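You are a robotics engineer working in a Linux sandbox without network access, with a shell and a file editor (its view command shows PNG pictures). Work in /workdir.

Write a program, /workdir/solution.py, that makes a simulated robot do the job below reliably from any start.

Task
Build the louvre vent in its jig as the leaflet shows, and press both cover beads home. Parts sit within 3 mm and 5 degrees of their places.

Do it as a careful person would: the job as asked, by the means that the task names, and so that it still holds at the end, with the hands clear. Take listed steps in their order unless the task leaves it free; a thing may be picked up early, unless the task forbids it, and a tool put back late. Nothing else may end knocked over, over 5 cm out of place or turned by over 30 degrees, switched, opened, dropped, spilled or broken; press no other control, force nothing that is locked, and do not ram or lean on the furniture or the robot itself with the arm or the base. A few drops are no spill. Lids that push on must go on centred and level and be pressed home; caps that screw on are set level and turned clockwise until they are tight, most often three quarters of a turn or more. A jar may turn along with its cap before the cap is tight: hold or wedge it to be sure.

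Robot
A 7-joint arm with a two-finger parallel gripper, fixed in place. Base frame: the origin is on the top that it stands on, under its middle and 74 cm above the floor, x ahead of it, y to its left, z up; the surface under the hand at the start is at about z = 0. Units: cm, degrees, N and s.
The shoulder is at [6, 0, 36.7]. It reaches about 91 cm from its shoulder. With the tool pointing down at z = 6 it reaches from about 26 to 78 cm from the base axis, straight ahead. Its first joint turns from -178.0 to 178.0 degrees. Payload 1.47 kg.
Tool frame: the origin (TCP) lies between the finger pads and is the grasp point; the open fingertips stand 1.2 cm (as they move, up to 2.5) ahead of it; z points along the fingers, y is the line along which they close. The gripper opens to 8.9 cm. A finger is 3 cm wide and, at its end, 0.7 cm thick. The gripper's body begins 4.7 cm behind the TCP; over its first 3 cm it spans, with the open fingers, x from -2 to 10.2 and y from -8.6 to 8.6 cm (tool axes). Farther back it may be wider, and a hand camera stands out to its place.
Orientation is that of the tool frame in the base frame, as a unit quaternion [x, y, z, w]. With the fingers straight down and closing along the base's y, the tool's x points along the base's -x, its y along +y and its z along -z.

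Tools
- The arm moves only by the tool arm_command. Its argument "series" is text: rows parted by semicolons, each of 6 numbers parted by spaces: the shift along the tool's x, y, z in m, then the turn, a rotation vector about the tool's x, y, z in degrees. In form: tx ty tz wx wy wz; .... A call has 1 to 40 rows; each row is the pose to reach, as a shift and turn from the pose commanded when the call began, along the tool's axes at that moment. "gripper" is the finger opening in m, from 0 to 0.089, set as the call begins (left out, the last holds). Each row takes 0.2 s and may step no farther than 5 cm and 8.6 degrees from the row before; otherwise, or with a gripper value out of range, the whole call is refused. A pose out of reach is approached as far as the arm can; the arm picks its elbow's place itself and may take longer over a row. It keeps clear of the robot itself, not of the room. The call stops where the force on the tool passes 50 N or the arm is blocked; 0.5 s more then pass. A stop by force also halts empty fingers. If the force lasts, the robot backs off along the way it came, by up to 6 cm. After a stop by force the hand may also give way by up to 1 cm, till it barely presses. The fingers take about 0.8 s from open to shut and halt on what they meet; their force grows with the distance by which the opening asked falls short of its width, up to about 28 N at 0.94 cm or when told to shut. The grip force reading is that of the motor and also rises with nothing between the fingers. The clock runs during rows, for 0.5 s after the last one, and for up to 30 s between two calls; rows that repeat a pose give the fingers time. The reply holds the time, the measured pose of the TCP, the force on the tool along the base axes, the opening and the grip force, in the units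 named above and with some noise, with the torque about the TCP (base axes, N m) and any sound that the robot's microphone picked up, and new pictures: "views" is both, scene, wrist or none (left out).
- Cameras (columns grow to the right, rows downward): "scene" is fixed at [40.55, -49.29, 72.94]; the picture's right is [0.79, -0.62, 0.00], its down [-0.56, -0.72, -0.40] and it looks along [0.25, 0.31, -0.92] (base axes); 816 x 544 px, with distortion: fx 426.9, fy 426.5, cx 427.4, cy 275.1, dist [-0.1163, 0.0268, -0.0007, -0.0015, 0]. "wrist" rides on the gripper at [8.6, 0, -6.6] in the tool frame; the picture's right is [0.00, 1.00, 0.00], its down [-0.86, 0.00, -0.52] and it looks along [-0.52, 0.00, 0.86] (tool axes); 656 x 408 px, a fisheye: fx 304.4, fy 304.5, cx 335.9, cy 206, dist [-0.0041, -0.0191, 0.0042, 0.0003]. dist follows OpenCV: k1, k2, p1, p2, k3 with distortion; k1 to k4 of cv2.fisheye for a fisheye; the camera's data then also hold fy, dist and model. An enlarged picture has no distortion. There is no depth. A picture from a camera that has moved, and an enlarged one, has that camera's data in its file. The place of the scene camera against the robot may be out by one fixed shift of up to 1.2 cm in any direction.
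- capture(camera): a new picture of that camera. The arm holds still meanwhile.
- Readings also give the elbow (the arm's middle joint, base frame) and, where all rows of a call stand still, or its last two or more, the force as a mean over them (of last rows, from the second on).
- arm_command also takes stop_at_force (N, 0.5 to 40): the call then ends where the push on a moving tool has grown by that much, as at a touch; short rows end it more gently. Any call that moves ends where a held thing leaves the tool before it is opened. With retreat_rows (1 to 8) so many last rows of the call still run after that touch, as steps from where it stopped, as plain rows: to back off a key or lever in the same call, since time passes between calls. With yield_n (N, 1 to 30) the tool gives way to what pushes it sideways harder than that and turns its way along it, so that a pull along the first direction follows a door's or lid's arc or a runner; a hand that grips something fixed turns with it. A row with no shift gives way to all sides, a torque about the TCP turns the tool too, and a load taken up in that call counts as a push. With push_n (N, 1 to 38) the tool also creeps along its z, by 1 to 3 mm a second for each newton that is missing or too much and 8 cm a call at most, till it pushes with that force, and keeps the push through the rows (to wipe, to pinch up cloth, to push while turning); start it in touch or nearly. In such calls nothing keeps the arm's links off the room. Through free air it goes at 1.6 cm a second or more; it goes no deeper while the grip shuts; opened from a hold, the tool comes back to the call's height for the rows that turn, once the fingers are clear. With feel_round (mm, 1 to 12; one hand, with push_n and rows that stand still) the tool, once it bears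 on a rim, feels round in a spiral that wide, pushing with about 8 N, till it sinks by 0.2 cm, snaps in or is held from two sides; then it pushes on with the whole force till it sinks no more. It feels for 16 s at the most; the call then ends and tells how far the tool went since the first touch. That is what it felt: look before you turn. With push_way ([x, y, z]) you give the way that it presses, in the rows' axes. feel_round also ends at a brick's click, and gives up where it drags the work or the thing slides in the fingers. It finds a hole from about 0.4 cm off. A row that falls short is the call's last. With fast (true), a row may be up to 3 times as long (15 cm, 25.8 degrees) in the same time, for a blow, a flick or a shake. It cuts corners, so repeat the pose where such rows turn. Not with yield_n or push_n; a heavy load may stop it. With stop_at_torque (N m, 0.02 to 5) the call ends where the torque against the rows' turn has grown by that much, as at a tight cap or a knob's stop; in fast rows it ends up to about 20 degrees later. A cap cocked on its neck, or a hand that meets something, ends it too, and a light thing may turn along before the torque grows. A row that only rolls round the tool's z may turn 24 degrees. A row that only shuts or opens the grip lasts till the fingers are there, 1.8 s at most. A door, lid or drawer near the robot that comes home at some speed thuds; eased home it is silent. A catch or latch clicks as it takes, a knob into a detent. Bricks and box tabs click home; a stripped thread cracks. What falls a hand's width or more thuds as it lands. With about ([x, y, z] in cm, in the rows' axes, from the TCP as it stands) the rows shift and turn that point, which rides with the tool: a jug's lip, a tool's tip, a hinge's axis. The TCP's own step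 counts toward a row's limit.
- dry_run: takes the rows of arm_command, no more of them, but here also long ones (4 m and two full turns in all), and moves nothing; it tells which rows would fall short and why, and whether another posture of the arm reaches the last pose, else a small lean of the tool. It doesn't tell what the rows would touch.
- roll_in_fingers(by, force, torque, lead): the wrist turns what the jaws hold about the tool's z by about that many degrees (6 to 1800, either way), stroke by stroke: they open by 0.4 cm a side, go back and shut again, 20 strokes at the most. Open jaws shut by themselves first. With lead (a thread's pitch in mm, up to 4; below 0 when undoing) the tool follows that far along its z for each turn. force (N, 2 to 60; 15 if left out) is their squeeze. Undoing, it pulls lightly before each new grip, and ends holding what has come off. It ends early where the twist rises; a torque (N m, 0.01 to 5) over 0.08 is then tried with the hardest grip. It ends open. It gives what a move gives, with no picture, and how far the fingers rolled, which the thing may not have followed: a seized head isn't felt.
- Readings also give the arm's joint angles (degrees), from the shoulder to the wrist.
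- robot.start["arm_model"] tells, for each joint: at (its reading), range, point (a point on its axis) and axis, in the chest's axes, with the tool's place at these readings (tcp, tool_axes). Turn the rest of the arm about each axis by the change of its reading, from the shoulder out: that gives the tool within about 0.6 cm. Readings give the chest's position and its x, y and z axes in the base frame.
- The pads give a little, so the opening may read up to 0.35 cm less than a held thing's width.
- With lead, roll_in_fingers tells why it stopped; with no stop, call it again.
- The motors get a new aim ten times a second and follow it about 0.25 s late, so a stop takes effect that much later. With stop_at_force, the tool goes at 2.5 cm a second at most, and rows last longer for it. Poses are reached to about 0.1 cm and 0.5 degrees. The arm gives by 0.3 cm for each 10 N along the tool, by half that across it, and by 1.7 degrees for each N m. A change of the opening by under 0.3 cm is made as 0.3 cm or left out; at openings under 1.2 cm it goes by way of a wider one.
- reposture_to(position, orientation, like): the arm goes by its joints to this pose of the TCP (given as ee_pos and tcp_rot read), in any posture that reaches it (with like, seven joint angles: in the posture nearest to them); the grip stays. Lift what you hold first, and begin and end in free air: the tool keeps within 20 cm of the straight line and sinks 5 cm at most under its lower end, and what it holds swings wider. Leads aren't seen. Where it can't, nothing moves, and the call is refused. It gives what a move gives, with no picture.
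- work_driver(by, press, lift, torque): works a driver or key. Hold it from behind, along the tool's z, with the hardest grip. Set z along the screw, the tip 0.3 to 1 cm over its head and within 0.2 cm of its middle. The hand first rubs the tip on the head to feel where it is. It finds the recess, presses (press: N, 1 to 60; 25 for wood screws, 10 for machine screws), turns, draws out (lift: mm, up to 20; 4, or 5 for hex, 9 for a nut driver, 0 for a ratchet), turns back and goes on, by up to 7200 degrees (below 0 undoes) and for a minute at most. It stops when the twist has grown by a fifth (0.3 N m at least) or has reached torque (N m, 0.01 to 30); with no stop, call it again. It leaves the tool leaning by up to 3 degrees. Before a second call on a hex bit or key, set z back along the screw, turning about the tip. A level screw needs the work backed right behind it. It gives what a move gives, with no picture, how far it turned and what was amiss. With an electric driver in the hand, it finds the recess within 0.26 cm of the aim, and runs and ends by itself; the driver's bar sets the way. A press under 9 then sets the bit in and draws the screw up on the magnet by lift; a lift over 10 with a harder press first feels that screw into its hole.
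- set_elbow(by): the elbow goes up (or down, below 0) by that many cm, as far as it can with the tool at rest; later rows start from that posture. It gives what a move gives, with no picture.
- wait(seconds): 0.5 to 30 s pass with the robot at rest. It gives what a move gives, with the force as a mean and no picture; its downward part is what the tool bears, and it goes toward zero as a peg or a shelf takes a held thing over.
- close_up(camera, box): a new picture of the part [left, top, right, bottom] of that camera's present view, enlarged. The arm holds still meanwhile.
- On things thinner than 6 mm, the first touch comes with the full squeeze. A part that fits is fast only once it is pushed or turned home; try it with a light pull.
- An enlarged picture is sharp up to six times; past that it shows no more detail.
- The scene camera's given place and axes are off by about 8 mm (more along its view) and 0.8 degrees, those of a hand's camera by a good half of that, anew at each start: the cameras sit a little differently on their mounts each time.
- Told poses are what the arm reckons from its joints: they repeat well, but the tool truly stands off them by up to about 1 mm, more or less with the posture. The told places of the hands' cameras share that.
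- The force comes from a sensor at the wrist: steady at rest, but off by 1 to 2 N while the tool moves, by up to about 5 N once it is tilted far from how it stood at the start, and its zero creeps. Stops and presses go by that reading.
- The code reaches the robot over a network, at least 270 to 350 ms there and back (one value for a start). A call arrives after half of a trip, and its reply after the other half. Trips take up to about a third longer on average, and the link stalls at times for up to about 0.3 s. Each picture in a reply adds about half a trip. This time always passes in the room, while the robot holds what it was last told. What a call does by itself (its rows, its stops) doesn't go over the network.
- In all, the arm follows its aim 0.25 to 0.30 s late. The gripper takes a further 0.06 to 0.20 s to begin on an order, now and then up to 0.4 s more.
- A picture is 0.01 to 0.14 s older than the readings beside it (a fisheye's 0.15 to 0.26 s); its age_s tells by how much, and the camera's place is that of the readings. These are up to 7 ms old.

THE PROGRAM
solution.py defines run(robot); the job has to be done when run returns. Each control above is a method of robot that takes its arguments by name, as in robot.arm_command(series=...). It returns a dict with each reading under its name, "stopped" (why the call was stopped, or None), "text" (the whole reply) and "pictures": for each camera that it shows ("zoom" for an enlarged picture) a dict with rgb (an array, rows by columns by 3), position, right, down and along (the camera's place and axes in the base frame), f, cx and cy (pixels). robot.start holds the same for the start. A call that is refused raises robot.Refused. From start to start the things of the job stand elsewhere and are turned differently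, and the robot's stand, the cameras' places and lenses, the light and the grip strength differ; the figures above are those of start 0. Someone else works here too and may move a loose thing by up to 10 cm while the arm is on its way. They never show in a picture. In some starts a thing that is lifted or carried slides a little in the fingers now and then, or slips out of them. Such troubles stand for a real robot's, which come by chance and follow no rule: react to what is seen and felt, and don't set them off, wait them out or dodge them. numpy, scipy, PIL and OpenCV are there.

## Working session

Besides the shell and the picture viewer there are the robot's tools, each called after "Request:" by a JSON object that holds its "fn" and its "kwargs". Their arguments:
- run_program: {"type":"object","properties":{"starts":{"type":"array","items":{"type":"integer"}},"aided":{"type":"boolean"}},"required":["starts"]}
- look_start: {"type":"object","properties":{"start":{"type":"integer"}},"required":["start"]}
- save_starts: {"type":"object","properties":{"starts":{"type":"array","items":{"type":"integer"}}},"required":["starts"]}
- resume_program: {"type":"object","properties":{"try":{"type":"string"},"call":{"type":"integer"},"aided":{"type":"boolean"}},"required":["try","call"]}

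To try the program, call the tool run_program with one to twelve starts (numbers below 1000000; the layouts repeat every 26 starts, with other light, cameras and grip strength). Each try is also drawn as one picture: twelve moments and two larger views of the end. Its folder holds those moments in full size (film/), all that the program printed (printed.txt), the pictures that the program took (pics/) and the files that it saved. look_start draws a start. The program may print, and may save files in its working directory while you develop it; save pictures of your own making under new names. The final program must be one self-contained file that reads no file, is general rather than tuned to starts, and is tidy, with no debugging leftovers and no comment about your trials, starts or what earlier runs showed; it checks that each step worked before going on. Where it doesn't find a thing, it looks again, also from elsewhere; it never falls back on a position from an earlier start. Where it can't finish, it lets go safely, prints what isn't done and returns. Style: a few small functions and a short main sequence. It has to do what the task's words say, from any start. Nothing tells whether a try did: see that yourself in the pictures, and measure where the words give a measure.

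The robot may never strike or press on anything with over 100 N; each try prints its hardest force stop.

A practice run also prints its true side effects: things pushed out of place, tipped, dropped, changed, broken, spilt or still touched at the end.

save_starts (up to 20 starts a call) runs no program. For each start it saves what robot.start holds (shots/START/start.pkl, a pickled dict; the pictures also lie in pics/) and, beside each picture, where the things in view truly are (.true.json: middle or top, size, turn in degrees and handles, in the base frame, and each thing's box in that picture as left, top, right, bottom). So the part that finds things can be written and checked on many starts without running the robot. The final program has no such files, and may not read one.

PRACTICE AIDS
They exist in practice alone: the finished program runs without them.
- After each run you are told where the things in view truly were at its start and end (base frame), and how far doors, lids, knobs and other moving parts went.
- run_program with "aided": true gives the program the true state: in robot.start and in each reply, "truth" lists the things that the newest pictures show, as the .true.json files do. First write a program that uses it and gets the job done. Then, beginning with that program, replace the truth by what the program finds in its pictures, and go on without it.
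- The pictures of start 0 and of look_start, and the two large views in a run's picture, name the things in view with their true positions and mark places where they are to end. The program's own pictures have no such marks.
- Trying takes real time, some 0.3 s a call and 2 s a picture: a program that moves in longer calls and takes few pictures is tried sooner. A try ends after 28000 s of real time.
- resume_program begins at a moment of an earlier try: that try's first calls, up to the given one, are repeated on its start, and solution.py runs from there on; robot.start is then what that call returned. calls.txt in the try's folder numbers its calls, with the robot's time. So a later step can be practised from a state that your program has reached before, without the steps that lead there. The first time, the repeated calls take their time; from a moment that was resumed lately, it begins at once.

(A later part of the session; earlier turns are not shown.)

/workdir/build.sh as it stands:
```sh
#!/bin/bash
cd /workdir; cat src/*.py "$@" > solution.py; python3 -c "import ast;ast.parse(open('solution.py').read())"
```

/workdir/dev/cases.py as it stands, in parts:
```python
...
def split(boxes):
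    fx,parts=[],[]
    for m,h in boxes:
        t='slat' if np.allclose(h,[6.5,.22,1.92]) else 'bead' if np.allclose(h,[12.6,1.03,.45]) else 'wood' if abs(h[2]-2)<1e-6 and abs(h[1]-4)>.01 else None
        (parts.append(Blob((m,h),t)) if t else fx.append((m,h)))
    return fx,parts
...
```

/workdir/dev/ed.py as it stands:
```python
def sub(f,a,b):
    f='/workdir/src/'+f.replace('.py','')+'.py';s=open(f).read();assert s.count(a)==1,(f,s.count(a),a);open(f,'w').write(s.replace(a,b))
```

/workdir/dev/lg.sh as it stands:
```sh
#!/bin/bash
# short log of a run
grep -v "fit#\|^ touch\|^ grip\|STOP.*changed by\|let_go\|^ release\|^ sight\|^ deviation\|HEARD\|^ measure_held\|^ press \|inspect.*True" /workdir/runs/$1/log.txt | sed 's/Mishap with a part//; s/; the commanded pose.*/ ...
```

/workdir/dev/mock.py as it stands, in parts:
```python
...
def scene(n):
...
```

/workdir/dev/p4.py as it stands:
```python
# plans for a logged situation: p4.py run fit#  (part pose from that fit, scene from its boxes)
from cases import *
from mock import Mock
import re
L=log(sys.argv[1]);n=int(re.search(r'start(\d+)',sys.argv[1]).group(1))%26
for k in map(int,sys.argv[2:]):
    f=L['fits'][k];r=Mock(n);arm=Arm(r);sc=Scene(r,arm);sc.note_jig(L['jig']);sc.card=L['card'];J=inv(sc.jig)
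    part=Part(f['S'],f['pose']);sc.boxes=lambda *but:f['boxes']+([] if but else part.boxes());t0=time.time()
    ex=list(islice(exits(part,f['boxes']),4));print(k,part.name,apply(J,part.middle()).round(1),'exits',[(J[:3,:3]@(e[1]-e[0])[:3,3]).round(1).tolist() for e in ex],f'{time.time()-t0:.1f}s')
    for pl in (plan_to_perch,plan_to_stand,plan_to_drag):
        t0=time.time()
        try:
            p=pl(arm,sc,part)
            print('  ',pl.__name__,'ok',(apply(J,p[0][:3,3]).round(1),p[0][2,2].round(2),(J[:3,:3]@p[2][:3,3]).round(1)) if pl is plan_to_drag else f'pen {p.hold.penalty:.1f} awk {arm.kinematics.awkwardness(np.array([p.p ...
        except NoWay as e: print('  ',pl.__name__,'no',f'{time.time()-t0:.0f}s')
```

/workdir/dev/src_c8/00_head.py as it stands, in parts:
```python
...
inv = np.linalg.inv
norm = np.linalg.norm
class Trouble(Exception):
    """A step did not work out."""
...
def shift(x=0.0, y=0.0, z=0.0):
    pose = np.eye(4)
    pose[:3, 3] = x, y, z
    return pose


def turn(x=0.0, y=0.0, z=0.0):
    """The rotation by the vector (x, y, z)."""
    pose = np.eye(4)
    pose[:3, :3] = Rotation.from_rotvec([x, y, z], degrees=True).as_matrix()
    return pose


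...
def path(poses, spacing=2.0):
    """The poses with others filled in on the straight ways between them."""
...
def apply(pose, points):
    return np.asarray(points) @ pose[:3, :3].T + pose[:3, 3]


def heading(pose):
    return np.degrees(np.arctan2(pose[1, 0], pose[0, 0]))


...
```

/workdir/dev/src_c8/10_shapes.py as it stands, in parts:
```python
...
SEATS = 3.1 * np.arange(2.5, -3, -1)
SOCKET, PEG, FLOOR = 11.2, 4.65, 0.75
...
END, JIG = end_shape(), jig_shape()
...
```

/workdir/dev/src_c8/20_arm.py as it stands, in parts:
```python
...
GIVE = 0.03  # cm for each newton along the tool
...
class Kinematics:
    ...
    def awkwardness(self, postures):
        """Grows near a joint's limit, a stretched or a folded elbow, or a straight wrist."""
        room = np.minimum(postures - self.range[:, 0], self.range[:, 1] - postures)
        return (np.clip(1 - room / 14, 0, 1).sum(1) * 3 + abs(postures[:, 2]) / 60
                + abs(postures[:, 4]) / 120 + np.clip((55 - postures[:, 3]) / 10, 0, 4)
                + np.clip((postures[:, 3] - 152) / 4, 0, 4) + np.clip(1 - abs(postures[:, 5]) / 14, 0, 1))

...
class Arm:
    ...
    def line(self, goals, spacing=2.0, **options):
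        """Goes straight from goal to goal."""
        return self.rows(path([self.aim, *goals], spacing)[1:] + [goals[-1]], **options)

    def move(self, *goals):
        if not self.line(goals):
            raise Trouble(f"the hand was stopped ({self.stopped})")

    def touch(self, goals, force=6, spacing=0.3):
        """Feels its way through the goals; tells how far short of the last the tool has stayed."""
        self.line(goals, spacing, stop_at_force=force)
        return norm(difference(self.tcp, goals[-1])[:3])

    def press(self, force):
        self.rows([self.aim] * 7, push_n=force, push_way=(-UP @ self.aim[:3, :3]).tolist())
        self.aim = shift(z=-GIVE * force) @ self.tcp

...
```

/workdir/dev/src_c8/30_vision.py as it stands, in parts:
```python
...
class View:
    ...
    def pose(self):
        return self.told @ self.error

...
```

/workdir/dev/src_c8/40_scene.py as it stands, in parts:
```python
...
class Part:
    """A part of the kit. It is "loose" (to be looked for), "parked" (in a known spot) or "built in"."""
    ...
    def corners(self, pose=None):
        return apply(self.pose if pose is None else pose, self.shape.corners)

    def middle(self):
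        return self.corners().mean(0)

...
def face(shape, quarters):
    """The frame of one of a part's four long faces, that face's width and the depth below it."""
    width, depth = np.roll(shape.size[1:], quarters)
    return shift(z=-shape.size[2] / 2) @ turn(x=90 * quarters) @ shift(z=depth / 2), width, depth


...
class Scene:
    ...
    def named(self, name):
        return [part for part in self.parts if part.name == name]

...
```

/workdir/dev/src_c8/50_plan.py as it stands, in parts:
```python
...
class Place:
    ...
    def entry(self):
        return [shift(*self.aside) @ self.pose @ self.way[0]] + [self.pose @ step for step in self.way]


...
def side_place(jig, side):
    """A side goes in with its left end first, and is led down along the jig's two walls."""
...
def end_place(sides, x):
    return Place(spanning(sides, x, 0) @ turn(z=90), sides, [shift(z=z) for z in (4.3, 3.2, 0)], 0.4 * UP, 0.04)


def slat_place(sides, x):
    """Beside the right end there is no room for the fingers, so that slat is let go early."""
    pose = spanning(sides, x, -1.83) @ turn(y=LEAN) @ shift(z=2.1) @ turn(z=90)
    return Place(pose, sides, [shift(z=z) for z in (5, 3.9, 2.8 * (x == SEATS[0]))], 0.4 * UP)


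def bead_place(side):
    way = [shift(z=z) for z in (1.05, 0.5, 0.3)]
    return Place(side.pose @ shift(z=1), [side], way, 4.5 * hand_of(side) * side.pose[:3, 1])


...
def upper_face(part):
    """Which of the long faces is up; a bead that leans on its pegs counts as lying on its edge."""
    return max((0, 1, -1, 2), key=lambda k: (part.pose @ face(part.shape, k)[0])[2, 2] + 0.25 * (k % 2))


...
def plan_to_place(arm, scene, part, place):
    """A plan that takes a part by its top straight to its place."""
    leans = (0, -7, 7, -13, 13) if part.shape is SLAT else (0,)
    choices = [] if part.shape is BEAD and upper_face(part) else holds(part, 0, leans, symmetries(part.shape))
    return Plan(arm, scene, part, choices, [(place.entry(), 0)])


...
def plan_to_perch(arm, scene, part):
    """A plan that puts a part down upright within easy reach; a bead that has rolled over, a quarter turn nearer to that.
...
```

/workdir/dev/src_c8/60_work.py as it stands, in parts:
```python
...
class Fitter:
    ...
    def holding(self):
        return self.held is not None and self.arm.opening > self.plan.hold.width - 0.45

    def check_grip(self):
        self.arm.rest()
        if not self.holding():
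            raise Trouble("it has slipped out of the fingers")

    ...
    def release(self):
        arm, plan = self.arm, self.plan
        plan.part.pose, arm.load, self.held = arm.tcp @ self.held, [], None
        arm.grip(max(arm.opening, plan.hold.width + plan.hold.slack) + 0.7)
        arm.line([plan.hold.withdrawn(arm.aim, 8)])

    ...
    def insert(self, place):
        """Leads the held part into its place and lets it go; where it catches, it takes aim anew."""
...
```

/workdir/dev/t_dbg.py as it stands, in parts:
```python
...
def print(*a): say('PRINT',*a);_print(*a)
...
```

```bash
cd /workdir && dev/lg.sh 024_start74 150 | sed -n '/== slat/,$p' | head -90
```

```text
== slat call 554 t=1057.2
 pick c565 grasp [ 0.37 -0. -1.4 0. 15. -0. ] to [10.86 -0. 6.72] roll 40
DROPPED slat 0.14 [21.56 1.81 12.52]
PRINT (slat): dropped on purpose.
 recognised#261 slat v[92, 93] 1.60 d=[-1.07 -1.91 -2.05 89.85 -0.96 -1. ]
 locate c577 slat [ 68.24 -14.86 1.94] jig [21.3 2.8 1.9] yaw -70.2 roll 90 pitch -0.0
 STOP 585 arm_command stopped in row 5: the held thing left the tool
PRINT (slat): the hand was stopped (stopped in row 5: the held thing left the tool
 recognised#269 slat v[95, 96] 1.87 d=[ -0.79 2.08 -1.45 -13.2 102.12 144.48]
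 locate c593 slat [ 66.87 -13.51 1.9 ] jig [19.3 2.8 1.9] yaw 112.4 roll 71 pitch -8.4
 pick c601 grasp [ 4.5 2.12 2. 90. -0. -0. ] to [21.8 2.8 7.1] roll 0
 put_down c612 
 recognised#279 slat v[99, 100] 1.89 d=[ 0.07 1.18 -4.05 179.15 -17.01 -0.23]
 locate c621 slat [ 66.39 -15.8 6.96] jig [20.6 0.8 7. ] yaw -0.4 roll 90 pitch -56.3
 pick c630 grasp [ 1.63 -0. -1.4 0. -15. 0. ] to [10.86 -0. 6.72] roll 40
== slat call 647 t=1257.0
 pick c657 grasp [ 1. -0. -1.35 0. -0. -0. ] to [ 5.96 -0. 4.58] roll 40
== slat call 694 t=1344.4
 pick c704 grasp [ 3. -0. -0.9 0. -0. -0. ] to [ 2.86 -0. 4.58] roll 40
DROPPED slat 0.25 [23.03 3.44 11.94]
PRINT (slat): dropped on purpose.
 recognised#324 slat v[111, 112] 1.84 d=[ 0.28 4.57 -2.07 -89.72 1.62 -1.63]
 locate c716 slat [ 68.28 -13.68 1.92] jig [20.5 3.7 1.9] yaw 87.3 roll -90 pitch 0.0
 pick c725 grasp [ 4.5 -2.12 2. -90. 0. 0. ] to [25.3 -1.2 7.1] roll 0
 put_down c736 
 recognised#334 slat v[115, 116] 1.94 d=[-0.07 0.01 -0. 0.08 -0.16 0.23]
 locate c745 slat [ 69.7 -19.12 7. ] jig [25.3 0.8 7. ] yaw -53.0 roll 37 pitch -57.3
 pick c754 grasp [ 1. -0. -0.9 0. -0. -0. ] to [ 2.86 -0. 4.58] roll 40
== slat call 771 t=1507.2
PRINT (slat): it does not come free.
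 recognised#350 slat v[121, 122] 1.90 d=[-0.08 -0.03 0.01 2.99 -0.01 -0.06]
 locate c791 slat [ 77.31 -20.82 2.43] jig [31.9 5. 2.4] yaw 90.0 roll -10 pitch -0.1
 pick c799 grasp [ 3. -0. -0.9 0. 0. 0. ] to [-0.24 -0. 4.58] roll 40
DROPPED slat 0.21 [21.41 6.42 14.48]
PRINT (slat): dropped on purpose.
 recognised#364 slat v[124, 125] 1.72 d=[ 1.7 -0.28 -2.05 -0.85 -126.54 127.46]
 locate c810 slat [ 72.72 -14.02 1.94] jig [23.8 6.6 1.9] yaw 137.5 roll -90 pitch -0.1
 pick c818 grasp [ 4.5 2.12 2. 90. 0. 0. ] to [32.3 11.2 7.1] roll 29
 put_down c838 
 recognised#374 slat v[128, 129] 1.92 d=[ -0.1 -1.01 -3.99 16.62 179.13 0.32]
 locate c848 slat [ 79.72 -17.26 6.94] jig [31.1 9.2 6.9] yaw -0.4 roll 90 pitch -56.3
 pick c857 grasp [ 3. -0. -0.9 0. -0. -0. ] to [-0.24 -0. 4.58] roll 40
== slat call 874 t=1718.7
PRINT (slat): it does not come free.
 recognised#390 slat v[134, 135] 1.92 d=[-0.15 -0. -0.28 2.95 0.84 0.01]
 locate c894 slat [ 79.85 -23.24 2.34] jig [35.4 5.1 2.3] yaw 90.0 roll -10 pitch -0.1
PRINT (slat): it does not come free.
 recognised#398 slat v[137, 138] 1.90 d=[ 0.05 -0.16 -0.17 7.34 -0.28 -0.11]
 locate c912 slat [ 79.85 -23.23 2.48] jig [35.4 5.1 2.5] yaw 90.0 roll -10 pitch 0.2
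PRINT (slat): it does not come free.
 recognised#406 slat v[140, 141] 1.91 d=[ -0.04 0.11 -0.39 -0.38 11.02 179.64]
 locate c930 slat [ 79.83 -23.23 2.44] jig [35.4 5.1 2.4] yaw 90.0 roll -10 pitch 0.2
PRINT (slat): it does not come free.
 recognised#414 slat v[143, 144] 1.91 d=[-0.01 0.1 -0.22 -6.83 -0.04 -0.02]
 locate c948 slat [ 79.82 -23.22 2.44] jig [35.4 5.1 2.4] yaw -90.0 roll 10 pitch -0.2
PRINT (slat): it does not come free.
 recognised#428 slat v[146, 147] 1.91 d=[-0.09 -0.17 -0.54 15.2 0.36 -0.1 ]
 locate c966 slat [ 79.82 -23.25 2.43] jig [35.4 5.1 2.4] yaw 90.0 roll -10 pitch -0.0
PRINT (slat): it does not come free.
 pick c986 grasp [ 3.63 -0. -1.4 0. -15. 0. ] to [-3.34 -0. 4.58] roll 40
DROPPED slat 0.65 [10.57 6.69 14.21]
PRINT (slat): dropped on purpose.
 recognised#438 slat v[150, 151] 1.59 d=[ 0.9 3.83 -2.12 -22.89 -79.74 128.26]
 inspect c998 False v150
 circle c1007 
 recognised#444 slat v[155, 156] 1.66 d=[ 0.09 -0.32 -3.87 173.42 -1.1 0.67]
 locate c1013 slat [66.37 0.3 1.06] jig [ 9.2 12.2 1.1] yaw -179.7 roll -63 pitch -0.1
 drag c1020 
 recognised#450 slat v[157, 158] 1.50 d=[ -10.57 3.5 0.94 106.13 -33.49 -104.75]
 inspect c1029 False v157
 circle c1038 
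 recognised#456 slat v[162, 163] 1.80 d=[ -0.1 0.5 -0.18 -20.21 -0.36 -0.94]
 locate c1045 slat [66.5 0.4 0.4] jig [ 9.2 12.4 0.4] yaw -179.7 roll 80 pitch -0.3
 drag c1052 
 recognised#462 slat v[164, 165] 1.84 d=[-0.49 -0.18 0.02 1.39 -0.05 0.2 ]
 locate c1061 slat [61.19 5.72 0.28] jig [ 1.7 12.4 0.3] yaw -179.7 roll 82 pitch -0.1
 drag c1068 
 recognised#468 slat v[166, 167] 1.81 d=[-0.23 0.02 0.05 -0.23 0.01 -0.02]
 locate c1076 slat [55.7 11.22 0.3 ] jig [-6. 12.4 0.3] yaw -179.7 roll 82 pitch -0.1
 drag c1083 
 recognised#474 slat v[168, 169] 1.74 d=[-0.25 -0.03 0.02 1.71 -0.06 0.19]
 locate c1091 slat [46.65 20.2 0.34] jig [-18.8 12.3 0.3] yaw -179.8 roll 83 pitch 0.1
 drag c1098 
 recognised#480 slat v[170, 171] 1.92 d=[-0.03 0.1 -0.29 -7.16 0.09 -0.05]
 locate c1108 slat [ 79.83 -23.25 2.37] jig [35.4 5.1 2.4] yaw -90.0 roll 10 pitch 0.0
PRINT (slat): it does not come free.
 recognised#494 slat v[173, 174] 1.91 d=[ 0.12 0.2 -0.43 -0.11 23.88 178.4 ]
 locate c1126 slat [ 79.81 -23.25 2.46] jig [35.4 5. 2.5] yaw 90.0 roll -10 pitch -0.1
PRINT (slat): it does not come free.
 recognised#502 slat v[176, 177] 1.91 d=[-0.03 0.12 -0.3 -6.63 -0.1 0.02]
```

```bash
cd /workdir && ls runs/024_start74 | head; sed -n '776,784p' runs/024_start74/calls.txt | cut -c1-400
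```

```text
calls.txt
film
film.png
log.pkl
log.txt
pics
printed.txt
solution.py
776 1518.7 s wait
777 1519.0 s close_up
778 1524.0 s arm_command
779 1526.1 s arm_command
780 1527.7 s arm_command
781 1528.9 s arm_command
782 1530.8 s arm_command
783 1532.6 s arm_command
784 1533.9 s wait
```

```bash
cd /workdir && python3 - <<'EOF'
import sys; sys.path.insert(0,'dev')
from ed import sub
sub('60_work','''        if arm.touch([plan.exit[1]], 15, 0.5) > 0.5 and self.holding():
            arm.touch([goal])
            self.release()
            raise Trouble("it does not come free")
        arm.move(*plan.exit[2:])
''','''        arm.move(*plan.exit[1:])
''')
EOF
dev/lg.sh 024_start61 140 | sed -n '/== slat/,$p' | head -42; echo ------; dev/lg.sh 024_start10 120 | sed -n '/== bead/,$p' | grep -v recognised | tail -50
```

```text
== slat call 392 t=806.0
 pick c403 grasp [ 1. -0. -1.35 0. -0. -0. ] to [10.86 0. 6.72] roll 40
DROPPED slat 0.12 [20.86 3.24 12.86]
PRINT (slat): dropped on purpose.
 recognised#185 slat v[63, 64] 1.83 d=[-1.25 -5.59 -1.92 89.43 -4.64 -4.14]
 locate c414 slat [ 40.73 -15.48 2.06] jig [18. 5.7 2.1] yaw -119.8 roll 90 pitch 0.3
 pick c423 grasp [ 4.5 2.12 2. 90. -0. -0. ] to [21.8 -1.2 7.1] roll 0
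 put_down c434 
 recognised#195 slat v[67, 68] 1.91 d=[ 0.17 1.13 0.02 0.5 -0.58 -11.28]
 locate c445 slat [ 35.82 -20.42 6.94] jig [22.9 0.8 6.9] yaw -176.8 roll -86 pitch -56.2
 pick c455 grasp [ 1.63 -0. -1.4 0. -15. 0. ] to [10.86 0. 6.72] roll 40
 push_on c481 
PRINT (slat): it has not stayed in its place.
 recognised#224 slat v[73, 74] 1.79 d=[ -0.52 0.13 1.95 34.77 4.51 -176. ]
 locate c492 slat [35.28 -6.44 4.81] jig [9. 0.2 4.8] yaw -104.8 roll -45 pitch -16.7
 pick c501 grasp [ 3.63 -0. -1.4 0. -15. 0. ] to [10.86 0. 6.72] roll 40
PRINT (slat): the picture does not show its place clearly.
 recognised#250 slat v[82, 83] 1.54 d=[ -0.2 1.23 -5.08 -137.45 -4.12 -13.2 ]
 locate c557 slat [35.67 -5.73 4.51] jig [8.2 0.6 4.5] yaw 66.0 roll -89 pitch 23.6
PRINT (slat): the fingers did not close on it.
 recognised#264 slat v[85, 86] 1.81 d=[ -0.86 -0.12 -5.14 -5.29 -165.23 -38.74]
 locate c576 slat [35.61 -4.8 3.34] jig [7.3 0.6 3.3] yaw -105.0 roll 87 pitch -18.3
 pick c585 grasp [ 5.67 2.56 2. 87.75 -23.51 -23.51] to [21.8 7.2 7.1] roll 0
 put_down c596 
 pick c608 grasp [ 1. -0. -1.35 0. -0. -0. ] to [10.86 0. 6.72] roll 40
PRINT (slat): it does not go in.
 recognised#306 slat v[100, 101] 1.78 d=[-1.44 -0.5 -0.08 -0.27 2.87 -0.71]
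 locate c697 slat [ 38.42 -22.88 3.34] jig [25.4 3.4 3.3] yaw 89.3 roll 0 pitch -5.5
 pick c706 grasp [ 1. -0. -1.35 0. -0. -0. ] to [10.86 0. 6.72] roll 40
PRINT (slat): it does not go in.
 recognised#344 slat v[113, 114] 1.82 d=[ 0.23 -0.42 -1.14 -0.64 -4.35 0.95]
 locate c796 slat [ 38.47 -22.83 3.19] jig [25.4 3.4 3.2] yaw 90.2 roll 0 pitch -5.6
 pick c805 grasp [ 1. -0. -1.35 0. 0. 0. ] to [10.86 0. 6.72] roll 40
PRINT (slat): it does not go in.
 recognised#382 slat v[126, 127] 1.88 d=[-0.02 0.34 -0.24 -0.29 -0.28 -0.69]
 locate c898 slat [ 38.73 -22.82 3.09] jig [25.3 3.7 3.1] yaw -90.7 roll 0 pitch 5.5
 pick c907 grasp [ 1. -0. -1.35 0. -0. -0. ] to [10.86 0. 6.72] roll 40
PRINT (slat): the picture does not show its place clearly.
 recognised#405 slat v[134, 135] 1.84 d=[ 0.03 -0.26 -0.19 -0.15 -0.01 -0.01]
 locate c958 slat [ 38.64 -22.75 3.12] jig [25.3 3.6 3.1] yaw 89.3 roll 0 pitch -5.5
 pick c967 grasp [ 1. -0. -1.35 0. 0. 0. ] to [10.86 0. 6.72] roll 40
PRINT (slat): the picture does not show its place clearly.
------
 locate c1006 bead [48.01 47.26 1.32] jig [-49.8 18. 1.3] yaw -123.5 roll 1 pitch 0.1
 pick c1015 grasp [ 4.65 -0. -1.36 0. -0. -0. ] to [-0.04 -7.12 6.1 ] roll 0
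 REFUSED 1017 reposture_to it found no way there; nothing moved {'position': array([28.19, 50.47, 25.82]), 'like': array
 REFUSED 1019 reposture_to it found no way there; nothing moved {'position': array([27.37, 2.18, 11.86]), 'like': array(
 SHORT 1031 row 3 (row 3: joint 5 at its end (1 is at the shoulder); short by 1.5 cm and 0.0 degrees) [-58.8, 1.3, 70.0,
 STOP 1038 arm_command stopped in row 3: the force on the tool passed its limit at 62 N (the readings are from after the
 press_home c1046 
== bead call 1047 t=2288.1
 locate c1056 bead [28.71 29.48 0.52] jig [-32. -1.3 0.5] yaw 127.6 roll -180 pitch 0.0
 drag c1063 
 locate c1072 bead [31.74 31.81 0.56] jig [-34.3 1.7 0.6] yaw 128.0 roll -180 pitch 0.0
 drag c1080 
 locate c1089 bead [34.68 34.07 0.53] jig [-36.6 4.7 0.5] yaw 128.0 roll -180 pitch 0.0
 drag c1096 
 locate c1105 bead [37.84 36.56 0.52] jig [-39.1 7.8 0.5] yaw 128.0 roll -180 pitch 0.0
 drag c1113 
 locate c1122 bead [39.36 40.24 0.54] jig [-42.8 9.4 0.5] yaw 128.0 roll -180 pitch 0.0
 drag c1130 
 locate c1138 bead [38.88 43.92 0.51] jig [-46.4 8.9 0.5] yaw 126.8 roll -180 pitch 0.1
 drag c1146 
 locate c1154 bead [36.99 47.04 0.49] jig [-49.6 7. 0.5] yaw 111.7 roll -180 pitch 0.1
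 drag c1161 
 locate c1170 bead [25.15 42.4 0.56] jig [-44.9 -4.8 0.6] yaw 112.0 roll -180 pitch 0.0
 drag c1178 
 locate c1187 bead [22.83 39.33 0.58] jig [-41.8 -7.2 0.6] yaw 111.8 roll -180 pitch 0.0
 drag c1195 
 locate c1203 bead [15.03 40.52 0.58] jig [-43. -15. 0.6] yaw 112.5 roll -180 pitch 0.1
 drag c1210 
 locate c1219 bead [18.74 42.08 0.53] jig [-44.6 -11.3 0.5] yaw 112.0 roll -180 pitch 0.0
 drag c1227 
 locate c1235 bead [15.18 40.69 0.56] jig [-43.2 -14.8 0.6] yaw 112.4 roll 179 pitch -0.0
 drag c1242 
 locate c1250 bead [11.47 41.37 0.56] jig [-43.9 -18.5 0.6] yaw 112.1 roll -180 pitch 0.0
 drag c1257 
 locate c1265 bead [15.18 42.96 0.52] jig [-45.5 -14.8 0.5] yaw 111.4 roll 180 pitch 0.0
 drag c1272 
 locate c1280 bead [10.4 43.97 0.55] jig [-46.5 -19.6 0.5] yaw 113.7 roll 180 pitch -0.0
 drag c1287 
 locate c1295 bead [10.48 40.35 0.57] jig [-42.9 -19.5 0.6] yaw 107.2 roll 178 pitch 0.0
 drag c1302 
 locate c1311 bead [17.73 42.76 0.54] jig [-45.3 -12.3 0.5] yaw 106.0 roll -180 pitch 0.1
 drag c1319 
 locate c1327 bead [14.1 41.85 0.54] jig [-44.4 -15.9 0.5] yaw 106.4 roll 178 pitch 0.1
 drag c1334 
 locate c1343 bead [21.68 39.99 0.48] jig [-42.5 -8.3 0.5] yaw 105.6 roll 180 pitch 0.0
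 drag c1351 
 locate c1359 bead [17.91 40.97 0.58] jig [-43.5 -12.1 0.6] yaw 105.9 roll -178 pitch 0.0
 drag c1366 
PRINT The vent is not finished: a part (bead) could not be put in its place. Not built in: bead.
cam [-0.08 0.41 0.03 -0.24 -0.17 0.09] 3490.3
```

```bash
cd /workdir && ./build.sh && grep "recognised" runs/024_start10/log.txt | tail -21 | cut -c1-40 | awk '{printf "%s ",$1}'; echo; sed -n '/pick c1015/,/press_home c1046/p' runs/024_start10/log.txt | cut -c1-330; cd dev; OMP_NUM_THREADS=1 timeout 500 python3 p4.py 024_start10 $(grep "recognised" ../runs/024_start10/log.txt | tail -8 | head -2 | sed 's/.*#\([0-9]*\).*/\1/')
```

```text
recognised#393 recognised#408 recognised#414 recognised#420 recognised#426 recognised#432 recognised#438 recognised#444 recognised#450 recognised#456 recognised#462 recognised#468 recognised#474 recognised#480 recognised#486 recognised#492 recognised#498 recognised#504 recognised#510 recognised#516 recognised#522 
 pick c1015 t2224.3 grasp [ 4.65 -0.   -1.36  0.   -0.   -0.  ] to [-0.04 -7.12  6.1 ] roll 0
   REFUSED 1017 reposture_to it found no way there; nothing moved {'position': array([28.19, 50.47, 25.82]), 'like': array([ -7.12,  23.36,  66.47, 132.51, 119.01,  27.01, 165.  ]), 'orientation': array([ 0.34,  0.76,  0.48, -0.28])} from [ 19.3  35.6  32.4 106.8  59.9  39.3 121.4]
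   REFUSED 1019 reposture_to it found no way there; nothing moved {'position': array([27.37,  2.18, 11.86]), 'like': array([-55.92,  15.6 ,  73.28, 153.68, 144.25, -26.15, 139.64]), 'orientation': array([0.71, 0.71, 0.  , 0.  ])} from [ -4.   -0.3  61.  149.8 133.   -1.4 165.3]
  fit#396 bead v[140] 0.79 d=[ 0.16 -0.02  0.08 -0.    0.44 -0.08]
  refit#fit#397 bead v[140] 0.80 d=[ 0.16 -0.   -0.13  0.01  1.76  0.01]
 measure_held c1025 t2247.3 slid [ 0.16 -0.02  0.08 -0.    0.44 -0.08]
  fit#398 group v[140] 0.88 d=[-0.02  0.    0.09 -0.04  0.02 -0.01]
 sight c1025 t2247.3 seat [-0.02  0.    0.09 -0.04  0.02 -0.01]
 touch c1027 t2251.8 left 0.01 [-0.01 -0.01 -0.   -0.12  0.06 -0.23] F[-0.5 -0.5  0.3]
 touch c1028 t2253.3 left 0.07 [-0.03 -0.04  0.05 -0.12  0.06 -0.06] F[-0.6  0.1  0.5]
 grip c1030 t2256.5 2.90 -> 2.89
   SHORT 1031  row 3 (row 3: joint 5 at its end (1 is at the shoulder); short by 1.5 cm and 0.0 degrees) [-58.8, 1.3, 70.0, 159.1, 174.8, -20.6, 106.1]
 release c1031 t2257.9 
  fit#399 group v[141] 0.86 d=[ 0.11 -0.03  0.32 -0.01  0.11  0.06]
  fit#400 bead v[141] 0.78 d=[-0.14  0.07 -0.16  0.01 -0.06  0.05]
  fit#401 bead v[141] 0.44 d=[-0.17  0.02 -0.08  0.01 -0.03  0.02]
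  fit#402 bead v[141] 0.45 d=[-0.18  0.02 -0.43  0.01 -0.15  0.  ]
 deviation c1033 t2259.3 -0.16186428174328782
 grip c1034 t2262.1 0.00 -> 0.0
   STOP 1037 arm_command stopped in row 12: the force on the tool changed by as much as was asked; the commanded pose now lies on the row's line, as far along as the tool got [-0.4, 0.0, 4.4]
 touch c1037 t2268.8 left 0.39 [ 0.09 -0.02  0.38  0.01 -0.22  0.09] F[-0.4  0.   4.4]
   STOP 1038 arm_command stopped in row 3: the force on the tool passed its limit at 62 N (the readings are from after the stop); the commanded pose is now the measured one [-0.3, 1.4, 7.6]
   HEARD 1038 snap
 press c1038 t2270.2 z 8.53 F[-0.3  1.4  7.6]
 grip c1040 t2273.3 0.00 -> 0.0
   STOP 1044 arm_command stopped in row 12: the force on the tool changed by as much as was asked; the commanded pose now lies on the row's line, as far along as the tool got [0.0, 0.2, 2.0]
 touch c1044 t2282.9 left 0.20 [ 0.02 -0.07  0.18 -0.08 -0.2  -0.21] F[0.  0.2 2. ]
 press c1045 t2285.2 z 8.12 F[-5.3 -0.4 37.7]
 press_home c1046 t2286.8 
480 bead [-43.9 -18.5   0.6] exits [[0.0, 0.0, 2.1], [0.0, 0.0, 2.1], [0.0, 0.0, 2.1], [0.0, 0.0, 2.1]] 0.0s
   plan_to_perch no 20s
   plan_to_stand no 0s
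   plan_to_drag ok (array([-43.9, -18.5,   3.5]), np.float64(-1.0), array([-0.5, -4. ,  0. ])) 0s
486 bead [-45.5 -14.8   0.5] exits [[0.0, 0.0, 2.1], [0.0, 0.0, 2.1], [0.0, 0.0, 2.1], [0.0, 0.0, 2.1]] 0.0s
   plan_to_perch no 19s
   plan_to_stand no 0s
   plan_to_drag ok (array([-45.5, -14.8,   3.4]), np.float64(-1.0), array([ 1.5, -3.7,  0. ])) 0s
```

```bash
cd /workdir && sed -n '/locate c445/,/locate c492/p' runs/024_start61/log.txt | grep -v "STOP.*changed" | cut -c1-170; cat dev/v1.py
```

```text
 locate c445 t909.1 slat [ 35.82 -20.42   6.94] jig [22.9  0.8  6.9] yaw -176.8 roll -86 pitch -56.2
 grip c446 t917.7 2.83 -> 2.8
  fit#196 slat v[69] 0.93 d=[ 0.15  0.17  0.03 -0.72  0.07  0.13]
  fit#197 slat v[69] 0.91 d=[ 0.09  0.17  0.   -0.25  0.02  0.12]
 touch c452 t930.5 left 0.05 [ 0.01  0.05 -0.02  0.21  0.07 -0.08] F[ 0.3 -0.6 -0.8]
 grip c453 t932.5 0.00 -> 0.72
 touch c454 t934.6 left 0.06 [ 0.02  0.02 -0.05  0.08 -0.05 -0.08] F[-0.1 -0.3 -1.2]
 pick c455 t936.6 grasp [  1.63  -0.    -1.4    0.   -15.     0.  ] to [10.86  0.    6.72] roll 40
  fit#198 slat v[70] 0.88 d=[-0.   -0.21  0.03  0.   -0.1  -0.17]
  refit#fit#199 slat v[70] 0.91 d=[ 0.14 -0.21  0.04 -0.01 -1.52 -0.18]
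 measure_held c466 t953.0 slid [-0.   -0.21  0.03  0.   -0.1  -0.17]
  fit#200 group v[70] 0.76 d=[-0.06 -0.13  0.04  0.06  0.18 -0.24]
 sight c466 t953.0 seat [-0.06 -0.13  0.04  0.06  0.18 -0.24]
 touch c468 t958.1 left 0.27 [ 0.05  0.01  0.26 -0.31 -0.3   0.05] F[-0.2 -0.2  0.1]
 touch c469 t960.5 left 0.32 [ 0.1   0.09  0.29 -0.57 -0.62  0.57] F[-3.8 -2.1  8.4]
 grip c471 t963.9 1.71 -> 1.68
 release c472 t965.7 
  fit#201 group v[71] 0.67 d=[-0.11 -0.16  0.14  0.01  0.   -0.18]
  fit#202 slat v[71] 0.26 d=[ 0.   -0.05  0.    0.    0.    0.06]
  fit#203 slat v[71] 0.29 d=[-0.02 -0.06  0.03  0.    0.   -0.02]
  fit#204 slat v[71] 0.35 d=[-0.02 -0.07  0.02  0.   -0.   -0.05]
  fit#205 slat v[71] 0.44 d=[ 0.   -0.08  0.01  0.   -0.   -0.09]
  fit#206 slat v[71] 0.45 d=[ 0.01 -0.08  0.01 -0.   -0.01 -0.11]
  fit#207 slat v[71] 0.52 d=[ 0.02 -0.08  0.01 -0.   -0.01 -0.18]
  fit#208 slat v[71] 0.54 d=[ 0.01 -0.09 -0.   -0.   -0.   -0.08]
  fit#209 slat v[71] 0.58 d=[ 0.04 -0.1  -0.01 -0.01  0.    0.03]
 deviation c474 t967.1 3.140207540243888
 grip c475 t970.3 0.00 -> 0.0
 touch c479 t979.0 left 2.47 [ 0.5  -1.52  1.88 -0.16  0.06 -0.2 ] F[-0.7 -0.3  1.2]
 grip c481 t982.8 3.00 -> 3.0
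 push_on c481 t982.8 
  fit#210 group v[72] 0.78 d=[-0.03 -0.2   0.25  0.03 -0.06 -0.25]
  fit#211 slat v[72] 0.13 d=[-0.   -0.27  0.18 -0.01  0.02  0.03]
  fit#212 slat v[72] 0.09 d=[ 0.03  0.24 -0.21  0.   -0.01 -0.  ]
  fit#213 slat v[72] 0.16 d=[-0.06  0.17 -0.12  0.   -0.02 -0.01]
  fit#214 slat v[72] 0.23 d=[-0.04 -0.15  0.14  0.01 -0.04 -0.05]
  fit#215 slat v[72] 0.21 d=[-0.16  0.09 -0.03  0.01 -0.03 -0.03]
  fit#216 slat v[72] 0.22 d=[ 0.06  0.26 -0.25  0.   -0.09 -0.12]
  fit#217 slat v[72] 0.17 d=[-0.06  0.17 -0.11  0.   -0.07 -0.07]
  fit#218 slat v[72] 0.17 d=[ 0.21  0.03 -0.1  -0.01 -0.04 -0.04]
PRINT Mishap with a part (slat): it has not stayed in its place.
 let_go c484 t986.8 
  fit#219 slat v[73, 74] 0.79 d=[ 0.13  0.03 -0.01 -1.02  0.23  0.15]
  fit#220 slat v[73, 74] 0.79 d=[ 0.09 -0.03  0.08 -0.66 -0.39  0.07]
  fit#221 slat v[73, 74] 0.79 d=[-0.05 -0.01  0.   -0.26 -0.92 -0.3 ]
  fit#222 slat v[73, 74] 0.40 d=[ 0.08  0.45  0.53  0.51  0.42 -0.05]
  fit#223 slat v[73, 74] 0.20 d=[ 0.   -0.4   0.4  -0.26 -0.01 -0.19]
  recognised#224 slat v[73, 74] 1.79 d=[  -0.52    0.13    1.95   34.77    4.51 -176.  ]
 inspect c492 t998.3 True v73
 locate c492 t998.3 slat [35.28 -6.44  4.81] jig [9.  0.2 4.8] yaw -104.8 roll -45 pitch -16.7
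from env import *
L=log(sys.argv[1]);ns=list(map(int,sys.argv[2:]))
ims=[]
for n in ns:
    im=over(L,n,1,1);s=640/im.shape[1];ims.append(cv2.resize(im,None,fx=s,fy=s,interpolation=cv2.INTER_AREA))
h=max(i.shape[0] for i in ims);ims=[np.pad(i,((0,h-i.shape[0]),(0,640-i.shape[1]),(0,0))) for i in ims]
if len(ims)%2: ims.append(0*ims[0])
cv2.imwrite('/workdir/pics/m.png',np.vstack([np.hstack(ims[k:k+2]) for k in range(0,len(ims),2)]))
```

```bash
cd /workdir/dev && python3 v1.py 024_start61 70 71 72 73
```

```text
(no output)
```

View /workdir/pics/m.png

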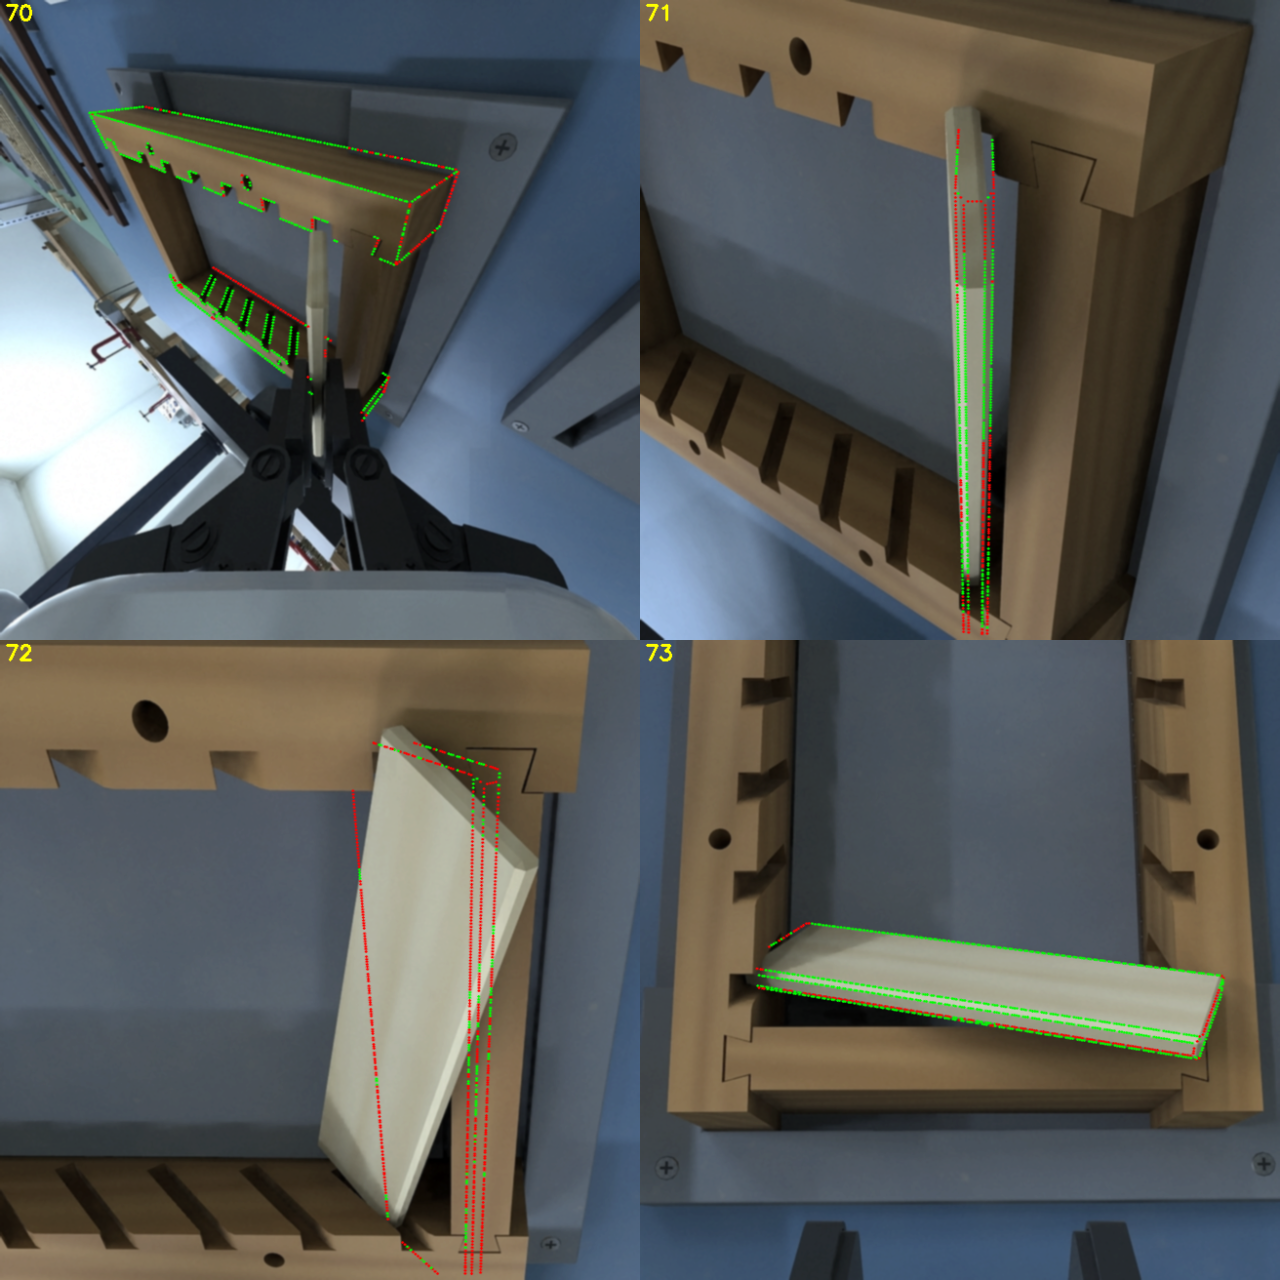

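```bash
cd /workdir && cat > dev/s1.py <<'EOF'
# statistics of the touches at insertion
import glob,re,collections,sys
R=collections.defaultdict(list)
for f in sorted(glob.glob('/workdir/runs/0[12]*/log.txt')):
    if int(f.split('/')[-2][:3])<int(sys.argv[1]): continue
    L=open(f).read().split('\n');name=None
    for i,l in enumerate(L):
        if l.startswith('== '): name=l.split()[1]
        if l.startswith(' sight'):
            T=[];stop=False;out='?'
            for m in L[i+1:i+40]:
                if 'STOP' in m: stop=True
                elif m.startswith(' touch') and len(T)<2 and out=='?': T.append((stop,float(m.split('left')[1].split()[0])));stop=False
                elif m.startswith(' release'): out='rel'
                elif m.startswith(' deviation'): out=f'dev{float(m.split()[-1]):.1f}';break
                elif m.startswith(' sight'): out='retry';break
                elif m.startswith('PRINT'): out=m.split(': ')[1][:22];break
            R[name].append((f.split('/')[-2],T,out))
for name,r in R.items():
    print(name,len(r),'clean',sum(not any(s for s,_ in T) for _,T,_ in r),'max left clean',max(x for _,T,_ in r for s,x in T if not s))
    print('  mouth stopped:',' '.join(f"{T[0][1]:.2f}{'>'+('S' if T[1][0] else '')+str(T[1][1]) if len(T)>1 else ''}:{o}" for f,T,o in sorted(r,key=lambda x:x[1][:1]) if T and T[0][0] and T[0][1]<.4))
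    print('  n mouth>.4',sum(1 for f,T,o in r if T and T[0][1]>=.4))
    print('  down stopped:',' '.join(f"{T[1][1]:.2f}:{o}" for f,T,o in sorted(r,key=lambda x:x[1][1:]) if len(T)>1 and not T[0][0] and T[1][0]))
EOF
python3 dev/s1.py 17
```

```text
Traceback (most recent call last):
  File "/workdir/dev/s1.py", line 15, in <module>
    elif m.startswith(' deviation'): out=f'dev{float(m.split()[-1]):.1f}';break
                                               ~~~~~^^^^^^^^^^^^^^^
ValueError: could not convert string to float: '-0.05]'
```

```bash
cd /workdir && sed -i "s/float(m.split()\[-1\])/float(m.split()[-1].strip(']'))/" dev/s1.py && python3 dev/s1.py 19 | cut -c1-1500
```

```text
side 99 clean 71 max left clean 0.5
  mouth stopped: 0.29>S1.33:retry
  n mouth>.4 11
  down stopped: 0.21:dev0.0 0.45:retry 0.57:retry 0.63:retry 0.65:retry 0.66:it does not go in. 0.67:retry 0.70:retry 0.72:retry 0.72:retry 0.73:retry 0.78:retry 0.95:retry 1.00:retry 1.00:retry 1.09:retry
end 206 clean 63 max left clean 0.36
  mouth stopped: 
  n mouth>.4 142
  down stopped: 0.66:retry
slat 274 clean 153 max left clean 0.69
  mouth stopped: 0.15>S3.91:retry 0.24>S1.83:retry 0.26>S3.68:it does not go in. 0.27>0.32:dev3.1 0.28>S3.66:it does not go in. 0.28>S1.86:retry 0.29>S4.05:retry 0.30:retry 0.32:retry 0.32:retry 0.37:retry 0.38:retry
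  n mouth>.4 83
  down stopped: 0.63:retry 0.68:retry 0.71:retry 0.74:retry 1.05:retry 1.77:retry 1.83:retry 1.86:retry 1.87:retry 1.89:retry 1.89:retry 1.92:retry 1.94:retry 1.96:it does not go in. 2.70:retry 3.03:retry 3.20:retry 3.21:retry 3.22:retry 3.23:retry 3.23:retry 3.45:retry 3.48:retry 3.49:retry 3.54:retry 3.56:retry 3.59:retry
bead 41 clean 39 max left clean 0.48
  mouth stopped: 0.13>0.32:dev-0.0 0.27>0.48:retry
  n mouth>.4 0
  down stopped: 
```

```bash
cd /workdir && cat >> dev/s1.py <<'EOF'
for name in ('side','end','slat'):
    D=collections.defaultdict(str)
    for f,T,o in R[name]: D[f]+='.' if o=='retry' else 'Y' if o.startswith('dev') else 'N'
    print(name,' '.join(f"{k.replace('_start',':')[1:]}={v[:24]}" for k,v in D.items() if v.strip('Y')))
EOF
python3 dev/s1.py 19 | tail -3 | cut -c1-1500
```

```text
side 20:30=....YY 20:39=Y.Y 23:10=NY.........N...YY 24:74=Y.........NY
end 19:12=.YY 19:19=Y.Y 19:24=Y.Y 20:15=.YY 20:30=Y...Y 20:40=.....Y.Y 20:47=.YY 20:7=.Y....Y 22:10=.YY 22:5=...YY 23:10=.........N.........N.... 23:24=..Y...Y 23:52=..YY 23:55=Y...Y 23:56=Y..Y 24:61=..YY 24:73=.........NYY 24:75=.....YY
slat 20:15=YY.YYYY 20:47=YYY.YY.Y 20:7=.YY.Y.Y...YY 22:5=.YYY.........NYYY 23:12=YYY.........NYYY 23:69=Y...YYY.........NYY 24:10=YY..Y..Y.........NYY 24:52=YY.........NYYYY 24:61=Y....N.........N........ 24:73=YYY.YY..Y 24:74=Y...YYY
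```

```bash
cd /workdir && python3 - <<'EOF'
import sys; sys.path.insert(0,'dev')
from ed import sub
sub('60_work','''            if arm.touch([mouth], 5, 0.15) < 0.3:
                if arm.touch(down, 15, 0.2) < 0.35:
                    self.check_grip()
                    return self.release()
            self.check_grip()
            arm.move(hover)
''','''            entered = arm.line([mouth], 0.15, stop_at_force=5) and arm.touch(down, 15, 0.2) < 0.35
            self.check_grip()
            if entered:
                return self.release()
            arm.move(hover)
''')
sub('20_arm','''    def press(self, force):
''','''    def press(self, force):
        """Pushes straight down from a touch: part of the way by a slow move, so that it comes on gently."""
        self.line([shift(z=-GIVE * force / 2) @ self.aim], 0.15)
''')
EOF
./build.sh; cat > dev/p5.py <<'EOF'
# second bead lies upside down / on edge: is there a way? python3 p5.py layouts...
from mock import *
def lay(part,k,m):
    F,w,d=face(part.shape,k);part.pose=shift(m[0],m[1],d)@turn(z=heading(part.pose))@inv(F)
for n in map(int,sys.argv[1:]):
    r,arm,sc=scene(n);J=Part(JIG,sc.jig);out=[];t0=time.time()
    for s in sc.named('side'): s.pose=side_place(J,s).pose
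    sides=sorted(sc.named('side'),key=hand_of,reverse=True)
    for e,x in zip(sc.named('end'),(SOCKET,-SOCKET)): e.pose=end_place(sides,x).pose
    for e,x in zip(sc.named('slat'),SEATS): e.pose=slat_place(sides,x).pose
    a,b=sorted(sc.named('bead'),key=lambda b:-b.pose[2,2]);m=b.middle();a.pose=bead_place(sides[0]).pose
    for p in sc.parts: p.state='built in'
    b.state='loose';lay(b,2,m)
    for step in range(4):
        try: plan_to_place(arm,sc,b,bead_place(sides[1]));out.append('PLACE');break
        except NoWay: pass
        try: p=plan_to_perch(arm,sc,b)
        except NoWay: out.append('NO');break
        e=b.pose=p.entry[-1];k=upper_face(b) if abs(e[2,2])<.5 else 0;F,w,d=face(b.shape,k);m=b.middle()
        b.pose=shift(m[0],m[1],b.corners()[:,2].min()+d)@turn(z=heading(e))@inv(F)
        out.append(f'{apply(inv(sc.jig),m).round()} yaw{heading(inv(sc.jig)@e):.0f} pen{p.hold.penalty:.1f} awk{arm.kinematics.awkwardness(np.array([p.pick_posture,p.place_posture])).round(1)}')
    print(n,*out,f'{time.time()-t0:.0f}s',flush=True)
EOF
cd dev; (OMP_NUM_THREADS=1 timeout 550 python3 p5.py 0 1 2 3 4 5 6 7 8 9 10 11 12 > /tmp/a.txt 2>&1 &); OMP_NUM_THREADS=1 timeout 550 python3 p5.py 13 14 15 16 17 18 19 20 21 22 23 24 25 > /tmp/b.txt 2>&1; sleep 20; cat /tmp/a.txt /tmp/b.txt
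```

```text
0 [ 1. -4.  7.] yaw90 pen0.7 awk[0.  0.2] [-0. -3.  6.] yaw180 pen1.1 awk[0.  0.1] PLACE 2s
1 NO 23s
2 NO 19s
3 [ 7. -4.  7.] yaw-90 pen0.7 awk[0.  0.2] [-0. -1.  6.] yaw0 pen2.1 awk[0.1 0. ] PLACE 3s
4 [ 7. -4.  7.] yaw-90 pen0.7 awk[0.5 0.3] [-0. -3.  6.] yaw0 pen1.1 awk[0. 0.] PLACE 3s
5 [ 1. -4.  7.] yaw90 pen0.7 awk[0.  0.2] [-0. -3.  6.] yaw180 pen1.1 awk[0.  0.1] PLACE 3s
6 [ 4. -4.  7.] yaw-90 pen0.7 awk[0.  0.2] [-0. -3.  6.] yaw0 pen1.1 awk[0. 0.] PLACE 3s
7 [-8. -4.  7.] yaw90 pen1.2 awk[0.  0.5] [ 1. -4.  7.] yaw-90 pen0.7 awk[0.9 0.2] PLACE 4s
8 NO 27s
9 [-8. -4.  7.] yaw-90 pen1.2 awk[0.  0.3] [-0. -3.  6.] yaw180 pen1.1 awk[0.1 0.1] PLACE 4s
13 [ 1. -4.  7.] yaw90 pen0.7 awk[0.  0.2] [-0. -3.  6.] yaw180 pen1.1 awk[0.  0.1] PLACE 3s
14 [ 4. -4.  7.] yaw90 pen0.7 awk[0.  0.2] [ 1. -4.  7.] yaw90 pen0.7 awk[1.3 0.4] PLACE 3s
15 NO 33s
16 [ 1. -4.  7.] yaw-90 pen0.7 awk[0.  0.2] [-0. -3.  6.] yaw0 pen1.1 awk[0.  0.1] PLACE 3s
17 [ 1. -4.  7.] yaw90 pen0.7 awk[0.  0.2] [ 1. -4.  7.] yaw90 pen0.7 awk[0.  0.3] PLACE 2s
18 NO 24s
19 [ 4. -4.  7.] yaw90 pen0.7 awk[0.  0.2] [-0. -3.  6.] yaw180 pen1.1 awk[0. 0.] PLACE 3s
20 [-8. -4.  7.] yaw-90 pen1.2 awk[0.  0.6] [ 1. -4.  7.] yaw90 pen0.7 awk[0.  0.2] PLACE 4s
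21 [-8. -4.  7.] yaw90 pen1.2 awk[0.6 0.8] [ 1. -4.  7.] yaw-90 pen0.7 awk[0.  0.1] PLACE 4s
22 [-5. -4.  7.] yaw-90 pen0.7 awk[0.  3.7] [ 1. -4.  7.] yaw90 pen0.7 awk[0.  0.1] PLACE 3s
23 NO 1s
24 [-8. -4.  7.] yaw-90 pen1.2 awk[0.  0.4] [ 1. -4.  7.] yaw90 pen1.1 awk[0.  0.3] PLACE 4s
25 [-8. -4.  7.] yaw90 pen1.2 awk[0.  0.6] [ 1. -4.  7.] yaw-90 pen0.7 awk[0.  0.2] PLACE 5s
```

```bash
cd /workdir && python3 - <<'EOF'
import sys; sys.path.insert(0,'dev')
from ed import sub
sub('50_plan','''        frames = [scene.jig @ frame for frame in frames if norm(''','''        if upper_face(part) == 2:
            frames += [shift(30.5, y, 1.7) for y in (-2, 1.5, 8.5, 12)]
            frames += [shift(x, 5, 1.7) @ turn(z=90) for x in (20.3, 23.55, 37.55, 40.8)]
        frames = [scene.jig @ frame for frame in frames if norm(''')
sub('50_plan','''    A slat goes in the rack. A bead needs room for its pegs: it goes on the vent's ends, on its sides or on the rests.
''','''    A slat goes in the rack. A bead needs room for its pegs: it goes on the vent's ends, on its sides or on
    the rests; one that is upside down may also be set on its edge on the rack.
''')
EOF
./build.sh; cd dev; (OMP_NUM_THREADS=1 timeout 550 python3 p5.py 1 2 8 10 11 > /tmp/a.txt 2>&1 &); OMP_NUM_THREADS=1 timeout 550 python3 p5.py 15 18 23 12 > /tmp/b.txt 2>&1; sleep 30; cat /tmp/a.txt /tmp/b.txt
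```

```text
1 NO 32s
2 NO 25s
8 NO 34s
15 NO 46s
18 NO 32s
23 NO 1s
12 [ 1. -4.  7.] yaw-90 pen0.7 awk[0.  0.2] [ 1. -4.  7.] yaw-90 pen0.7 awk[0.  0.3] PLACE 3s
```

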